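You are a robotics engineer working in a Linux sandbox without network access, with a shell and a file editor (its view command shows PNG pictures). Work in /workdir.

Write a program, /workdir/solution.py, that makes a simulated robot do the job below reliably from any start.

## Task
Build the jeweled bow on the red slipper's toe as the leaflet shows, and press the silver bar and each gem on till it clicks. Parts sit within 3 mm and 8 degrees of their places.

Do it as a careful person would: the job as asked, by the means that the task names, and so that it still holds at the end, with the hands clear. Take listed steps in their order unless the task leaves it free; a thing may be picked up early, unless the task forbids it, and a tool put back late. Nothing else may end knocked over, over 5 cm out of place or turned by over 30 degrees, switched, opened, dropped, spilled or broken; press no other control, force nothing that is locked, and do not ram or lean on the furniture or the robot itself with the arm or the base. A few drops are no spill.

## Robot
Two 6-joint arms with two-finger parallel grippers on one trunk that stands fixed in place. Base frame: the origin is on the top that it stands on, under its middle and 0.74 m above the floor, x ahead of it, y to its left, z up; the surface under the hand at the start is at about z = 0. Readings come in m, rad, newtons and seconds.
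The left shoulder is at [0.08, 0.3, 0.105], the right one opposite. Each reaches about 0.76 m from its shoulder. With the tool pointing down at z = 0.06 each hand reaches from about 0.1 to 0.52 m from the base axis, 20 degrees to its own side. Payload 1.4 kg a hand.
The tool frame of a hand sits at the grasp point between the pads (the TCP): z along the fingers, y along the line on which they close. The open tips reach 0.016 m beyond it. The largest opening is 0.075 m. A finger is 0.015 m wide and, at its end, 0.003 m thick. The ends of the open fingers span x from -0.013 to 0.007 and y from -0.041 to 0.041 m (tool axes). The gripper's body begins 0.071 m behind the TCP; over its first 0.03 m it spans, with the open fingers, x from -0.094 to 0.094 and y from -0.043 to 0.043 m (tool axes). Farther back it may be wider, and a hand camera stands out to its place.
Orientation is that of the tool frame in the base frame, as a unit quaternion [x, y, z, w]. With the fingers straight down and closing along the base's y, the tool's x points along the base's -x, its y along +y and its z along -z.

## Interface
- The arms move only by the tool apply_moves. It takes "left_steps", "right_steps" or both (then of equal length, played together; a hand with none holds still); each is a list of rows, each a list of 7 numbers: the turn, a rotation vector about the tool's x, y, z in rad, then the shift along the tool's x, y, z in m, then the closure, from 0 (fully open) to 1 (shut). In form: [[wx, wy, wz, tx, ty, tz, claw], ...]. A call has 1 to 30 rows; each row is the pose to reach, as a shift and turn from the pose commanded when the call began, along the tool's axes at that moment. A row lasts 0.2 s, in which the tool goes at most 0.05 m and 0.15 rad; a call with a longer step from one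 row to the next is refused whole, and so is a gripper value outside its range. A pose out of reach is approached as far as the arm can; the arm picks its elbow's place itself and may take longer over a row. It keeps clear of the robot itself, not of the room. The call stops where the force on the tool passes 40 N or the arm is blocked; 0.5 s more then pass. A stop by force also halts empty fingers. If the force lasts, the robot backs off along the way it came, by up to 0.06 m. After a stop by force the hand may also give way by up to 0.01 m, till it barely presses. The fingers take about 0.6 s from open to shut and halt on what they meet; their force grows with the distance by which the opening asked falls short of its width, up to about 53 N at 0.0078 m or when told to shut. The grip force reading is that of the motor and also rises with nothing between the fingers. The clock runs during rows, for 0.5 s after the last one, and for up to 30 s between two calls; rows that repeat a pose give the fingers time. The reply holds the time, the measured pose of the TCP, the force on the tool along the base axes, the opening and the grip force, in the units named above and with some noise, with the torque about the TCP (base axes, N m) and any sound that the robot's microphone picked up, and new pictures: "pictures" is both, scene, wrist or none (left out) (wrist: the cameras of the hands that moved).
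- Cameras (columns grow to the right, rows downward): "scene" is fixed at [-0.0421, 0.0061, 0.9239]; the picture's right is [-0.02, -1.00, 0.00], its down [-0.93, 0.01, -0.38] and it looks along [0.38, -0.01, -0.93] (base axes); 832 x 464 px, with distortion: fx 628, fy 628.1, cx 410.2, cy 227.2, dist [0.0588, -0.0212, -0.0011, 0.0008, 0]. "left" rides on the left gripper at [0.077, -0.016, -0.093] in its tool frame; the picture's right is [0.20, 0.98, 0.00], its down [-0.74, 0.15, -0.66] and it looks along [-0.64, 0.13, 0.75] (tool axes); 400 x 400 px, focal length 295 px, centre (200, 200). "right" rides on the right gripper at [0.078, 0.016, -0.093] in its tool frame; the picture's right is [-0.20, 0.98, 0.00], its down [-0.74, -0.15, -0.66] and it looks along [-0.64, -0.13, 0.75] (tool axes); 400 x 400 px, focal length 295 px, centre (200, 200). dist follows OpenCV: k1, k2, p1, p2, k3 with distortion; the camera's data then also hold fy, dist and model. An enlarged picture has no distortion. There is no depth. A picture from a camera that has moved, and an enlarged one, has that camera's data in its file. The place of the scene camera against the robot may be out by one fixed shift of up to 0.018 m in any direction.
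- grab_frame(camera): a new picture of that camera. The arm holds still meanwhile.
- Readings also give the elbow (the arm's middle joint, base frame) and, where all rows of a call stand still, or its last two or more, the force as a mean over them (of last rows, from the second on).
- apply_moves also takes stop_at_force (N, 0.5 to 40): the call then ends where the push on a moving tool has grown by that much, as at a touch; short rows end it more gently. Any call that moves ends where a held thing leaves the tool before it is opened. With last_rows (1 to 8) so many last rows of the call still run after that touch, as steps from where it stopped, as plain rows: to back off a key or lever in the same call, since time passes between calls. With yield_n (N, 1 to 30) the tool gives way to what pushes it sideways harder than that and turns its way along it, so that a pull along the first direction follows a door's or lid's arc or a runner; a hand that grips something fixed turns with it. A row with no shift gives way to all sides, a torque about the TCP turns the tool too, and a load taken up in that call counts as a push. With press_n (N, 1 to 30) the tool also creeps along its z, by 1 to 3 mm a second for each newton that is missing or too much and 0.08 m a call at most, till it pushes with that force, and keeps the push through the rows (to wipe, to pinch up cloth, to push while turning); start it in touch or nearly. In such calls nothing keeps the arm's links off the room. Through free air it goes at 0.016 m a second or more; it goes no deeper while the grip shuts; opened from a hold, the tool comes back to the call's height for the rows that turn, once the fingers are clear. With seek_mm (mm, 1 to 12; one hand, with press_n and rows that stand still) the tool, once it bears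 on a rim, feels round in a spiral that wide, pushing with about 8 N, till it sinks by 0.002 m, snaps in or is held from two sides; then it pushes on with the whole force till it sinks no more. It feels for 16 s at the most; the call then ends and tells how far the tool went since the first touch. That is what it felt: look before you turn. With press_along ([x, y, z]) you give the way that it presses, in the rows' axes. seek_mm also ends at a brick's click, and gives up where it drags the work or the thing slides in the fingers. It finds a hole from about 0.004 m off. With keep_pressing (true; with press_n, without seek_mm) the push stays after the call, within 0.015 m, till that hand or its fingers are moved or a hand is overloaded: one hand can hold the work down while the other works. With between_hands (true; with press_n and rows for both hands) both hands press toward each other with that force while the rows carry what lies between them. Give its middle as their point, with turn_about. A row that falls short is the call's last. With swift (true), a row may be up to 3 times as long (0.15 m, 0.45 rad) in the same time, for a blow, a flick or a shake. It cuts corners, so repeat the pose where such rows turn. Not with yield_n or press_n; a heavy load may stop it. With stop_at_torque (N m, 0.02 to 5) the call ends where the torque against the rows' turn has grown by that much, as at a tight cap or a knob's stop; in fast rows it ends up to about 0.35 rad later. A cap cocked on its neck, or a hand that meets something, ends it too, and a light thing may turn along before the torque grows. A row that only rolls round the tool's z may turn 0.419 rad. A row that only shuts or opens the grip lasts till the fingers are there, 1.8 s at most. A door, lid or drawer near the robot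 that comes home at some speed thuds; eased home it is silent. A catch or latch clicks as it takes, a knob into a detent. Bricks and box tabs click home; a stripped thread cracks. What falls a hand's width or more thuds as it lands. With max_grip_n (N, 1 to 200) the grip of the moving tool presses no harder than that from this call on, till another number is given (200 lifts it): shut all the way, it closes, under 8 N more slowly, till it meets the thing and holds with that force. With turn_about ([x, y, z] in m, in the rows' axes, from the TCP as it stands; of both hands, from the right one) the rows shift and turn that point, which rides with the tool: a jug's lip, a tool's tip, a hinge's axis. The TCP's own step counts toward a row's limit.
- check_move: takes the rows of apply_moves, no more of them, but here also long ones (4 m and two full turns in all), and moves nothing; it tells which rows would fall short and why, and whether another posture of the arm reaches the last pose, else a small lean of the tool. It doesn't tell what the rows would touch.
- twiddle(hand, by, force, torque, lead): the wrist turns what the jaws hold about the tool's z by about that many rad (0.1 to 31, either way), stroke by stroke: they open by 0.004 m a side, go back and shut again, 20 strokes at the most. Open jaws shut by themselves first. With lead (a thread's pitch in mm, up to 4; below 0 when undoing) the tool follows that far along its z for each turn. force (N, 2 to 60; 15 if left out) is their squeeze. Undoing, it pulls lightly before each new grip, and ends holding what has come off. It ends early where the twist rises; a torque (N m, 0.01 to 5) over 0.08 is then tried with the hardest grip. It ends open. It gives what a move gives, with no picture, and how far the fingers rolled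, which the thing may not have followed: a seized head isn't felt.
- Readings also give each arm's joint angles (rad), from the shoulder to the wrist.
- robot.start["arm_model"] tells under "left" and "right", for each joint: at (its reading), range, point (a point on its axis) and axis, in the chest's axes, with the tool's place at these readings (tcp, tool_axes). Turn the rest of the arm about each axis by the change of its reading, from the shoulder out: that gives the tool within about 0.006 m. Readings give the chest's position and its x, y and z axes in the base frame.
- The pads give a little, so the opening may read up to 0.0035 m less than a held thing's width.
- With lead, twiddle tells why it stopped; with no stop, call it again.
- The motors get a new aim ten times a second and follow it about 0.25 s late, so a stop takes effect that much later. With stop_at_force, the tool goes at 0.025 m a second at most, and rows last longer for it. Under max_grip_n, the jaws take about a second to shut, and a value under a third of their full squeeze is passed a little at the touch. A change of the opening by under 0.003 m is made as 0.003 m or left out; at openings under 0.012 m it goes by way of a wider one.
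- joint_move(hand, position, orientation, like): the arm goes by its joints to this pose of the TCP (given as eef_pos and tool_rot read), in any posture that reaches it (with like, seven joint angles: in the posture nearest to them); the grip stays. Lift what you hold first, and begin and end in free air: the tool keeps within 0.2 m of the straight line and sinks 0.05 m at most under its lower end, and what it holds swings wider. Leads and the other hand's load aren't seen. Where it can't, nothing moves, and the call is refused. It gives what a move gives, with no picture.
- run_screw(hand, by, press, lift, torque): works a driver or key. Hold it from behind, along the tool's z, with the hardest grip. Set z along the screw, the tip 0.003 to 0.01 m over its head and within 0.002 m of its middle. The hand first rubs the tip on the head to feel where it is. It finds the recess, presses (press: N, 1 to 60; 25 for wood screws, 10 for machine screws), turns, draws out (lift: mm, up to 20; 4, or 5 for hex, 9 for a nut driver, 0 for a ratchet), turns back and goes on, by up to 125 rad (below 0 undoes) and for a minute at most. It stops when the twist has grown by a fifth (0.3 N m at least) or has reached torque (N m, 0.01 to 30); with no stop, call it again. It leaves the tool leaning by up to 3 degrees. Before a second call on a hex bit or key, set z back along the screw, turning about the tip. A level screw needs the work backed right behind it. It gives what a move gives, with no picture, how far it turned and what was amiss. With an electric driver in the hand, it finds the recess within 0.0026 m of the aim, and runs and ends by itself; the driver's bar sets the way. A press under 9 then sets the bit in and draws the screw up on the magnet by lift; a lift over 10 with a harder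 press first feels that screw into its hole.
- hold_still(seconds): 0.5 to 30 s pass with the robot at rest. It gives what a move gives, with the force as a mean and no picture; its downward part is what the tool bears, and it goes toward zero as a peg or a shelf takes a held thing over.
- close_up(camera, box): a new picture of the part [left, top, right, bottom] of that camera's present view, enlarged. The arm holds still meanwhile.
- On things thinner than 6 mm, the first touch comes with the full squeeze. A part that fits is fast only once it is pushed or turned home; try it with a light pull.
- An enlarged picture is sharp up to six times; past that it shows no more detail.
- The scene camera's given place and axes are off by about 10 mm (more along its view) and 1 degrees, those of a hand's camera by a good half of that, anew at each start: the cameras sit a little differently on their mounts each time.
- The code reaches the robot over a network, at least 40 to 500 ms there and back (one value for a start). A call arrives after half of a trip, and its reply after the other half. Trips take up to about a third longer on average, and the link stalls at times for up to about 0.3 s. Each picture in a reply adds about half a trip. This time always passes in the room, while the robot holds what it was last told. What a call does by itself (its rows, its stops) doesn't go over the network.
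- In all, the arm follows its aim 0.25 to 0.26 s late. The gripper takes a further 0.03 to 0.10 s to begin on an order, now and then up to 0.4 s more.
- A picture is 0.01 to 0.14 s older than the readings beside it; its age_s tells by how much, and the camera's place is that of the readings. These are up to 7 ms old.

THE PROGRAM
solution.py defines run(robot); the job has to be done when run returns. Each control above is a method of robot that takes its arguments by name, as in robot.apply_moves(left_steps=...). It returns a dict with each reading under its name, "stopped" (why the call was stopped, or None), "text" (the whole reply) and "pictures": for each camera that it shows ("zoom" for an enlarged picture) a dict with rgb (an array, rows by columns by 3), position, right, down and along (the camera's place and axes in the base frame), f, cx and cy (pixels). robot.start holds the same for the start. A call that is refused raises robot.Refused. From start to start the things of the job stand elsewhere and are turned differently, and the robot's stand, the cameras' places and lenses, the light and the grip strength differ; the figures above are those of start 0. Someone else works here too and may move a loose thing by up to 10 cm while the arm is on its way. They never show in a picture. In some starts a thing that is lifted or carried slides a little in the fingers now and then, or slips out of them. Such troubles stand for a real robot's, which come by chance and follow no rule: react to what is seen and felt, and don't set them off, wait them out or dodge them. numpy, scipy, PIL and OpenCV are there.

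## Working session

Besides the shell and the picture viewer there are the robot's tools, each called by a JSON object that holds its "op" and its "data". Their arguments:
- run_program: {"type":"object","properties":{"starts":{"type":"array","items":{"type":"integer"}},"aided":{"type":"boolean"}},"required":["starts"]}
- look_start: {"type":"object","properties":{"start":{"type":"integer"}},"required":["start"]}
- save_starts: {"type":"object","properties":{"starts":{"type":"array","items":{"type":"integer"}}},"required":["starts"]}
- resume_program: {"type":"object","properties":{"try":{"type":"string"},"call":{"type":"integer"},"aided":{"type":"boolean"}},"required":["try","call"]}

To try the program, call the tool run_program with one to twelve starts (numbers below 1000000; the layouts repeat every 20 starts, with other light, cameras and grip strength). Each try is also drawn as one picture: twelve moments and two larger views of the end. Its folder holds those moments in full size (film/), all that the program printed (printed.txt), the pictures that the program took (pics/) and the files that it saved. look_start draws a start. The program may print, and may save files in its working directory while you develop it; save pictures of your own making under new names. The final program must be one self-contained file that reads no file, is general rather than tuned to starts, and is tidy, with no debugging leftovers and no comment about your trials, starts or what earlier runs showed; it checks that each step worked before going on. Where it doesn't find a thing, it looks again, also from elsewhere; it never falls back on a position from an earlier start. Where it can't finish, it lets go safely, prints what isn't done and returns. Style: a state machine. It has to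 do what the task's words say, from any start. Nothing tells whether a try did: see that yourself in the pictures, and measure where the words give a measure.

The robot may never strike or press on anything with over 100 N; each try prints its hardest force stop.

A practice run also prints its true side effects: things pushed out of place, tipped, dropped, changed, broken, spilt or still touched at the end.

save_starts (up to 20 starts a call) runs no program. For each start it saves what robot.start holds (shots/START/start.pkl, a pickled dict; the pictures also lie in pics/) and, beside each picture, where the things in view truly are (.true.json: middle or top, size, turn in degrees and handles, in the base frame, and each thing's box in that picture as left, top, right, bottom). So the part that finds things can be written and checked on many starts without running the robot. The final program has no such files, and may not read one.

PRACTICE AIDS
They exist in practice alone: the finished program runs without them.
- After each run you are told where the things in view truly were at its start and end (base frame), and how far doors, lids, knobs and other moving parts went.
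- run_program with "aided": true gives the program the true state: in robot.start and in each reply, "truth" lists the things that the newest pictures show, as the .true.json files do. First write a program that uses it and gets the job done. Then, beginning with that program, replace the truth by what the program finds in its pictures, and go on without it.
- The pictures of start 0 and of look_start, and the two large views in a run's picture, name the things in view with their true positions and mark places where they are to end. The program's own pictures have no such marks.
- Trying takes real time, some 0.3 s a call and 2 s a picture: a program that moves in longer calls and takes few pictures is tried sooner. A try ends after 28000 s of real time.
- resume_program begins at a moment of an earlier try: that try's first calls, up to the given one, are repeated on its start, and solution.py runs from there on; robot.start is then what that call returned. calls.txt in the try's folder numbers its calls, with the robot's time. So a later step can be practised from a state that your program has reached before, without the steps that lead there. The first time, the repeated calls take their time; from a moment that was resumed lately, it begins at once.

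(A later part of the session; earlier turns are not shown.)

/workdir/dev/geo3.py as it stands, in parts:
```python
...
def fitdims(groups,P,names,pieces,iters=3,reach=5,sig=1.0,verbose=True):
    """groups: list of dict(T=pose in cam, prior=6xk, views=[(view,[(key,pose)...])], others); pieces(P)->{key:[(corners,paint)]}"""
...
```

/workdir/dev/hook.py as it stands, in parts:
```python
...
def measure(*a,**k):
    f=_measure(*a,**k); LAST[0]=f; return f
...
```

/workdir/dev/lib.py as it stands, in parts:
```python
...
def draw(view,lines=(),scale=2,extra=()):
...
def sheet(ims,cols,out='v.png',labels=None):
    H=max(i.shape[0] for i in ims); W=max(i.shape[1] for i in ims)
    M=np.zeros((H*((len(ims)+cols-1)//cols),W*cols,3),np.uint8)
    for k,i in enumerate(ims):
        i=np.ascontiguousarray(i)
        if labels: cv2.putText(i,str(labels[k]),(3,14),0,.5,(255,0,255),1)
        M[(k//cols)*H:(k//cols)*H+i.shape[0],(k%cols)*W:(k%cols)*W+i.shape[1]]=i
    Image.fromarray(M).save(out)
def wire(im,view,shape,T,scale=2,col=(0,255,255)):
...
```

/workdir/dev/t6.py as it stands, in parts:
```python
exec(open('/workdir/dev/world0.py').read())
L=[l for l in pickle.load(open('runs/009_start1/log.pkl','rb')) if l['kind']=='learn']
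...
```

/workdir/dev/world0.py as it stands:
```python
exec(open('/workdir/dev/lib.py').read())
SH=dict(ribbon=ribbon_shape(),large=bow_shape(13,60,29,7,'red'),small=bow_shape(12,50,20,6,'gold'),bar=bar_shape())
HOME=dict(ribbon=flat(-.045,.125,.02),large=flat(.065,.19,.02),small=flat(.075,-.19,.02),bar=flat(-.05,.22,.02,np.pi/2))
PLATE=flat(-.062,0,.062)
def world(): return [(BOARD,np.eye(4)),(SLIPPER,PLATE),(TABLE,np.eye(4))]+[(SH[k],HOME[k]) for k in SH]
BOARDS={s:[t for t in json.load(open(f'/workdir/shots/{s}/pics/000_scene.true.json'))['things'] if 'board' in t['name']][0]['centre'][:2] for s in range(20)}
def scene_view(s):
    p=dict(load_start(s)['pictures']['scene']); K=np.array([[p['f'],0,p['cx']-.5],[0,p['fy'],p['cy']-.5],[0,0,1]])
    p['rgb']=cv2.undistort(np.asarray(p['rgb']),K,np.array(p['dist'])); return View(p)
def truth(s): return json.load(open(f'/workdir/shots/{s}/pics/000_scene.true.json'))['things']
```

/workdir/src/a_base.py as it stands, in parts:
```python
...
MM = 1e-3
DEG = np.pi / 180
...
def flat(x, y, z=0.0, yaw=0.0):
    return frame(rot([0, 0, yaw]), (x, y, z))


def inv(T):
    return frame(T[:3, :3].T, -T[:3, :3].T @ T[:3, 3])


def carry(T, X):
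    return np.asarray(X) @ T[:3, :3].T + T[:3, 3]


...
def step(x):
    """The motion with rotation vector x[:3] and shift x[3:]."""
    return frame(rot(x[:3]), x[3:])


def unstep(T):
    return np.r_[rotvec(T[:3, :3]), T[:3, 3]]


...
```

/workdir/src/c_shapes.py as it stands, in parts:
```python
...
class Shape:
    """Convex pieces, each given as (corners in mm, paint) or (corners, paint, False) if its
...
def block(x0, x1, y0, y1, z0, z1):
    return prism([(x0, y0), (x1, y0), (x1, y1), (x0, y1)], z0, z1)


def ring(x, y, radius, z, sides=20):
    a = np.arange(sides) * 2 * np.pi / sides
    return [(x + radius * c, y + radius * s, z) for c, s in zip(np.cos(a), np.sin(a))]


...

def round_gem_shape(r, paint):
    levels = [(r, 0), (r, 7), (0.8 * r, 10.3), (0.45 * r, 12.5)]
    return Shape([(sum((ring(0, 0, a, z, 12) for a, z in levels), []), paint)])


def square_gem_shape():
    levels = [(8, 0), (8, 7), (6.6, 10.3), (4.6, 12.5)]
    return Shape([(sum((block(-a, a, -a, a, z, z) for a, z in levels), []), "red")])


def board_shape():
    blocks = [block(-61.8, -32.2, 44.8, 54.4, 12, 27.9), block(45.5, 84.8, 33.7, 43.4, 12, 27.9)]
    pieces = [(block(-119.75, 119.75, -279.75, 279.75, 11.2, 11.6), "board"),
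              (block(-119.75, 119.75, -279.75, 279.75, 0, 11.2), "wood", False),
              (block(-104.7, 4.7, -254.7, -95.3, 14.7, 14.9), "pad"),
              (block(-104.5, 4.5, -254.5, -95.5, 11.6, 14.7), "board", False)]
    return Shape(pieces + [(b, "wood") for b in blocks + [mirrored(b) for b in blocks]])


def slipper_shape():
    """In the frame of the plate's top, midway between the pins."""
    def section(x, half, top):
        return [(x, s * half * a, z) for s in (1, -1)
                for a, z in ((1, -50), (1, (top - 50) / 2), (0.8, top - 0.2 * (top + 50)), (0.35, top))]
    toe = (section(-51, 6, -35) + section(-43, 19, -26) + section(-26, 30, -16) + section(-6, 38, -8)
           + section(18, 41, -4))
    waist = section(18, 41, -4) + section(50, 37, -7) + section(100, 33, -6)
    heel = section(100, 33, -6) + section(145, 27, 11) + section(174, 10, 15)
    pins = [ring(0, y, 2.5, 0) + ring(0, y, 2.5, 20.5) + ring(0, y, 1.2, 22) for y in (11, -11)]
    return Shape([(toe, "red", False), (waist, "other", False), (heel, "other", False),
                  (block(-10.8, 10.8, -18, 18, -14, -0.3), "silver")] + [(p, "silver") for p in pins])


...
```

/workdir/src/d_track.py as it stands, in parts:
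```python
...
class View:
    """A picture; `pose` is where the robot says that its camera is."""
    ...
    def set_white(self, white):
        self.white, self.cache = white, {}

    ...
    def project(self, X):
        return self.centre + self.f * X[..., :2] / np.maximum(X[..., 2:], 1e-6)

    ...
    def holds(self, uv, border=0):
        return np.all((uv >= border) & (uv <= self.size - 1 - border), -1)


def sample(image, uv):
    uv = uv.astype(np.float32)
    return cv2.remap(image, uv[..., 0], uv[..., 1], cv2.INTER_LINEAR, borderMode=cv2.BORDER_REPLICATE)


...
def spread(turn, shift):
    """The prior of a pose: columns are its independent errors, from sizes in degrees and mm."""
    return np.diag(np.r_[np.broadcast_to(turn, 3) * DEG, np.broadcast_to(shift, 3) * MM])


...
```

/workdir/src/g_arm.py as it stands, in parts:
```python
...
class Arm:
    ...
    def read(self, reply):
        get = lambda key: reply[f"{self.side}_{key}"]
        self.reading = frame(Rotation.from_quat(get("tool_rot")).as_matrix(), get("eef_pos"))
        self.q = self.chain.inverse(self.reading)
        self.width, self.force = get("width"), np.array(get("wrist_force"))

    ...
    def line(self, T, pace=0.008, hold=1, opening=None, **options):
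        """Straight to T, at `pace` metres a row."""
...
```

View /workdir/v.png

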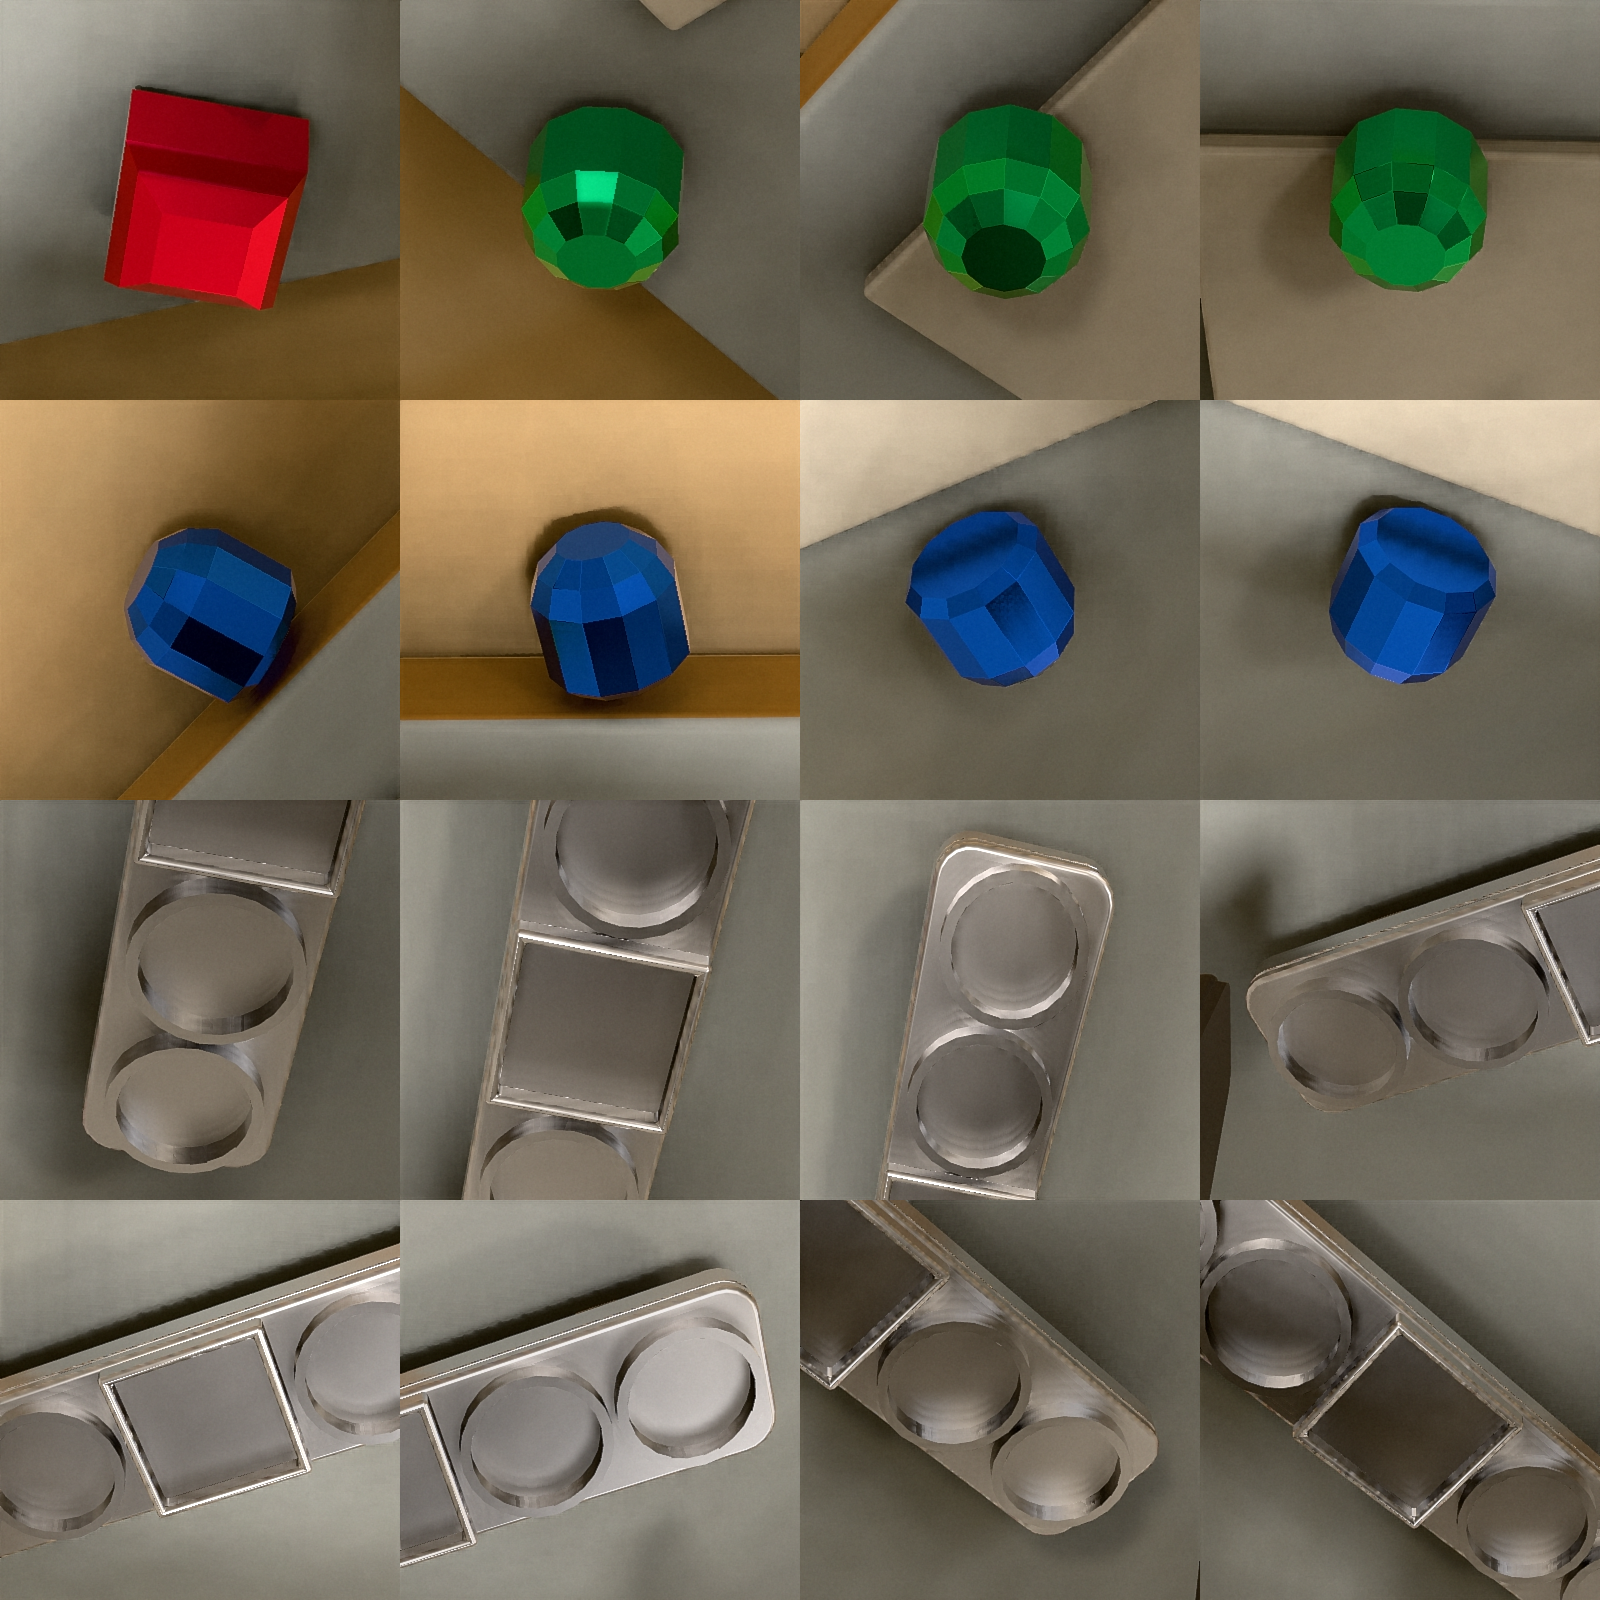

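```bash
cd /workdir; python3 - <<'EOF'
s=open('src/c_shapes.py').read()
old=s[s.index('def slipper_shape'):s.index('    pins = [ring')]
new='''def slipper_shape():
    """In the frame of the plate's top, midway between the pins."""
    def vamp(x, half, top):
        return [(x, s * half * a, z) for s in (1, -1)
                for a, z in ((1, -50), (1, (top - 50) / 2), (0.8, top - 0.2 * (top + 50)), (0.35, top))]

    def walls(x, half, top):
        return block(x, x, -half, half, -50, top)

    toe = vamp(-51, 6, -35) + vamp(-43, 19, -26) + vamp(-26, 30, -16) + vamp(-6, 38, -8) + vamp(18, 41, -4)
    waist = vamp(18, 41, -4) + walls(45, 37, -6) + walls(100, 32, -3)
    heel = walls(100, 32, -3) + walls(140, 27, 11) + walls(163, 19, 15) + walls(176, 7, 16)
'''
s=s.replace(old,new)
old=s[s.index('def round_gem_shape'):s.index('def board_shape')]
new='''def round_gem_shape(r, paint):
    levels = [(r - 1.3, 0), (r, 1.3), (r, 8.5), (0.8 * r, 11), (0.5 * r, 12.5)]
    return Shape([(sum((ring(0, 0, a, z, 12) for a, z in levels), []), paint)])


def square_gem_shape():
    levels = [(6.7, 0), (8, 1.3), (8, 8.5), (6.6, 11), (4.4, 12.5)]
    return Shape([(sum((block(-a, a, -a, a, z, z) for a, z in levels), []), "red")])


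'''
s=s.replace(old,new)
open('src/c_shapes.py','w').write(s)
EOF
cat >> dev/world0.py <<'EOF'
def logview(l):
    v=View(dict(rgb=l['rgb'],f=l['f'],cx=l['centre'][0]+.5,cy=l['centre'][1]+.5,right=[1,0,0],down=[0,1,0],along=[0,0,1],position=[0,0,0])); v.set_white(l['white']); return v
EOF
cat > dev/gem1.py <<'EOF'
exec(open('/workdir/dev/geo3.py').read())
L=[l for l in pickle.load(open('runs/009_start1/log.pkl','rb')) if l['kind']=='gem']
P=dict(c=1.3,cz=1.3,h=8.5,k2=8,h2=11,k3=5,H=12.5,g=7,b=6.5,s=8,s2=6.6,s3=4.4)
def pieces(P):
    p=type('p',(),P)
    rg=lambda r,paint:[(sum((ring(0,0,a,z,12) for a,z in [(r-p.c,0),(r,p.cz),(r,p.h),(p.k2*r/10,p.h2),(p.k3*r/10,p.H)]),[]),paint)]
    sq=[(sum((block(-a,a,-a,a,z,z)[::2] for a,z in [(p.s-p.c,0),(p.s,p.cz),(p.s,p.h),(p.s2,p.h2),(p.s3,p.H)]),[]),'red')]
    return dict(red=sq,green=rg(p.g,'green'),blue=rg(p.b,'blue'))
S={k:Shape(v) for k,v in pieces(P).items()}; G=[]
for l in L:
    g=l['g']; k='red' if 'square' in g['name'] else 'green' if g['size'][0]>.0135 else 'blue'
    v=logview(l); others=[(s,l['C']@T) for s,T in world()]; best=None
    if g['tilt']==0: cands=[flat(*l['p'][:2],l['p'][2]-.00625,g['yaw']*DEG+a*DEG) for a in (0,15)]; prior=spread((0.01,0.01,5),(1,1,.4))
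    else:
        cands=[flat(*l['p'],y*DEG)@step([0,np.pi/2,0,0,0,0])@flat(0,0,-.00625,15*DEG) for y in range(0,360,30)]; prior=spread((10,.5,2),(.5,1,1))
    for c in cands:
        f=measure([v],l['C']@c,prior,[(S[k],np.eye(4))],others); e=np.mean(np.minimum(np.abs(f.outlines[0].miss),4)*f.outlines[0].found+4*~f.outlines[0].found)
        if best is None or e<best[0]: best=e,f,c
    e,f,c=best; print(k,g['yaw'],g['tilt'],'e %.2f'%e,f.share,np.round(np.arctan2(c[1,2],c[0,2])/DEG),unstep(inv(l['C']@c)@f.T)*[57,57,57,1e3,1e3,1e3])
    G.append(dict(T=f.T,prior=prior,views=[(v,[(k,np.eye(4))])],others=others,k=k))
for r in (6,4,4): P=fitdims(G,P,[k for k in P if k!='H'],pieces,iters=2,reach=r,sig=.5,verbose=False)
S={k:Shape(v) for k,v in pieces(P).items()}
ims=[wire(draw(g['views'][0][0],g['lines'],2),g['views'][0][0],S[g['k']],g['T'],2)[130:670,150:650] for g in G]
B=[l for l in pickle.load(open('runs/009_start1/log.pkl','rb')) if l['kind']=='bar']
sheet(ims,4)
EOF
python3 dev/gem1.py
```

```text
red -28.0 0 e 0.34 1.0 -0.0 [ 0.0006 -0.0001  0.47    0.4799  0.1645 -0.2382]
green 36.0 0 e 1.30 0.812 0.0 [ 0.0001  0.0004 11.6825 -0.2696 -0.2262 -0.0665]
green 160.0 0 e 2.07 0.556 0.0 [ -0.0001  -0.     -13.8867  -0.2572   0.0107   0.1507]
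green 160.0 0 e 1.10 0.788 0.0 [  0.      -0.     -13.9462  -0.0345  -0.2312   0.3342]
blue -79.0 90 e 1.62 0.656 -150.0 [17.2987  0.1779 -0.0497  0.1168  2.0208 -0.005 ]
blue -79.0 90 e 1.61 0.68 180.0 [-9.72    0.1346  3.459   0.4184 -1.1127 -0.1373]
blue 90.0 90 e 0.51 0.988 0.0 [-0.043   0.2242  1.518   0.0679 -0.5073 -0.3209]
blue 90.0 90 e 0.38 0.98 0.0 [-0.0665 -0.0632  0.192  -0.6184 -0.0233 -0.8347]
c=1.33(0.11), cz=1.26(0.08), h=8.56(0.10), k2=8.16(0.10), h2=10.94(0.11), k3=5.19(0.17), g=6.99(0.02), b=6.48(0.02), s=7.97(0.03), s2=6.67(0.10), s3=4.40(0.50)
c=1.34(0.11), cz=1.27(0.08), h=8.55(0.10), k2=8.22(0.11), h2=10.90(0.11), k3=5.24(0.16), g=6.99(0.02), b=6.48(0.02), s=7.97(0.03), s2=6.71(0.10), s3=4.40(0.50)
c=1.33(0.11), cz=1.26(0.08), h=8.54(0.10), k2=8.21(0.10), h2=10.90(0.11), k3=5.24(0.16), g=7.00(0.02), b=6.48(0.02), s=7.97(0.03), s2=6.71(0.10), s3=4.40(0.50)
```

View /workdir/v.png

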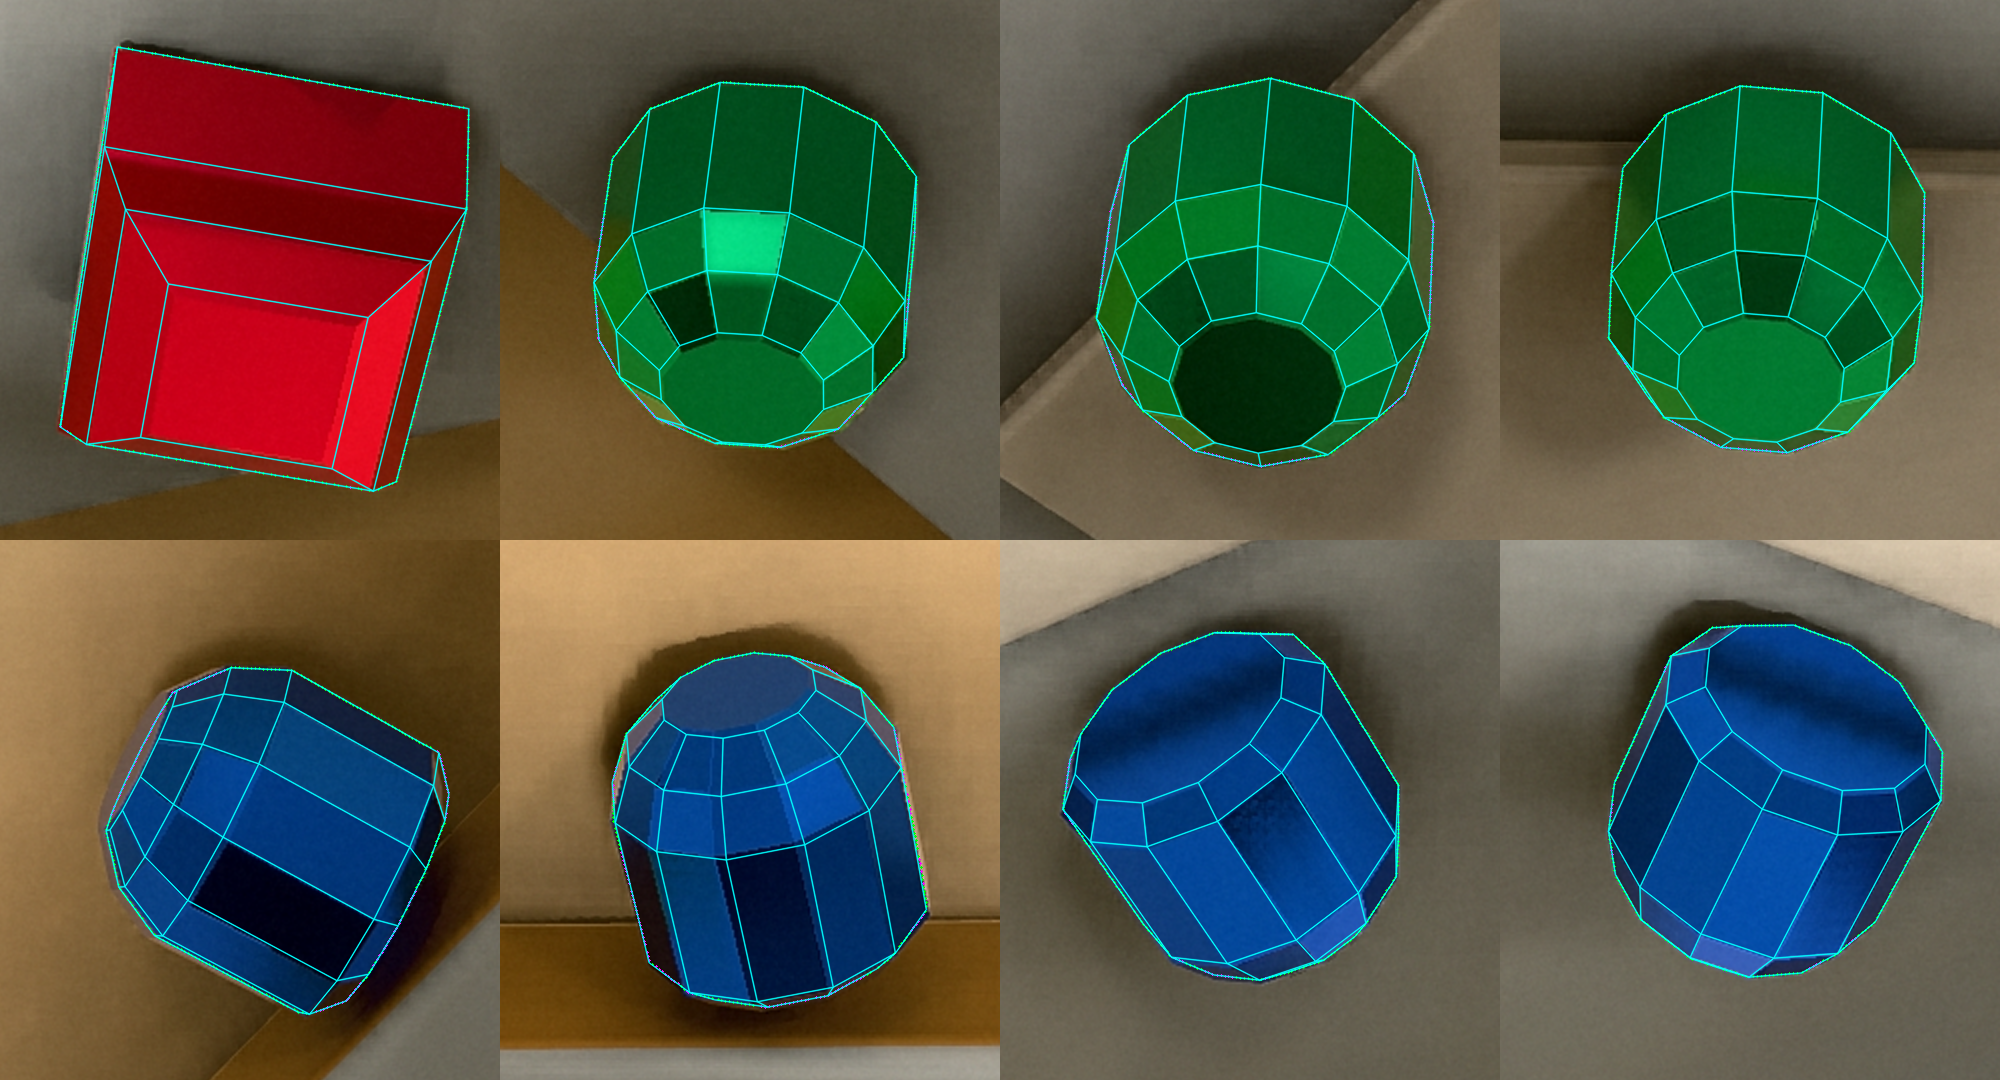

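```bash
cd /workdir; sed -i 's/(0.8 \* r, 11), (0.5 \* r, 12.5)/(0.82 * r, 10.9), (0.5 * r, 12.5)/; s/(6.6, 11), (4.4, 12.5)/(6.6, 10.9), (4, 12.5)/' src/c_shapes.py; cat > dev/bar1.py <<'EOF'
exec(open('/workdir/dev/world0.py').read())
B=[l for l in pickle.load(open('runs/009_start1/log.pkl','rb')) if l['kind']=='bar']
sc=18; ims=[]
xs=(np.arange(100*sc)+.5)/sc-50; ys=(np.arange(26*sc)+.5)/sc-13
for k in (0,3,6):
    im=np.zeros((len(ys),len(xs),3),np.float32)
    for l in B[k:k+3]:
        v=logview(l); X=np.stack(np.broadcast_arrays(ys[:,None],xs[None],8.0),-1)*MM
        uv=v.project(carry(l['T'],X)); m=v.holds(uv,1); im[m]=sample(v.rgb,uv)[m]
    im=np.clip((im-30)*1.5,0,255).astype(np.uint8)
    for x in range(-50,51):
        c=int((x+50)*sc); cv2.line(im,(c,13*sc-(10 if x%5==0 else 4)),(c,13*sc+(10 if x%5==0 else 4)),(255,0,0),1)
        if x%5==0: cv2.putText(im,str(x),(c-8,13*sc+24),0,.4,(255,0,0))
    for x0 in (0,19.3,-37):
      for y in range(-12,13): r=int((y+13)*sc); c=int((x0+50)*sc); cv2.line(im,(c-(10 if y%5==0 else 4),r),(c+(10 if y%5==0 else 4),r),(255,0,0),1)
    ims.append(im)
sheet(ims,1)
EOF
python3 dev/bar1.py
```

```text
(no output)
```

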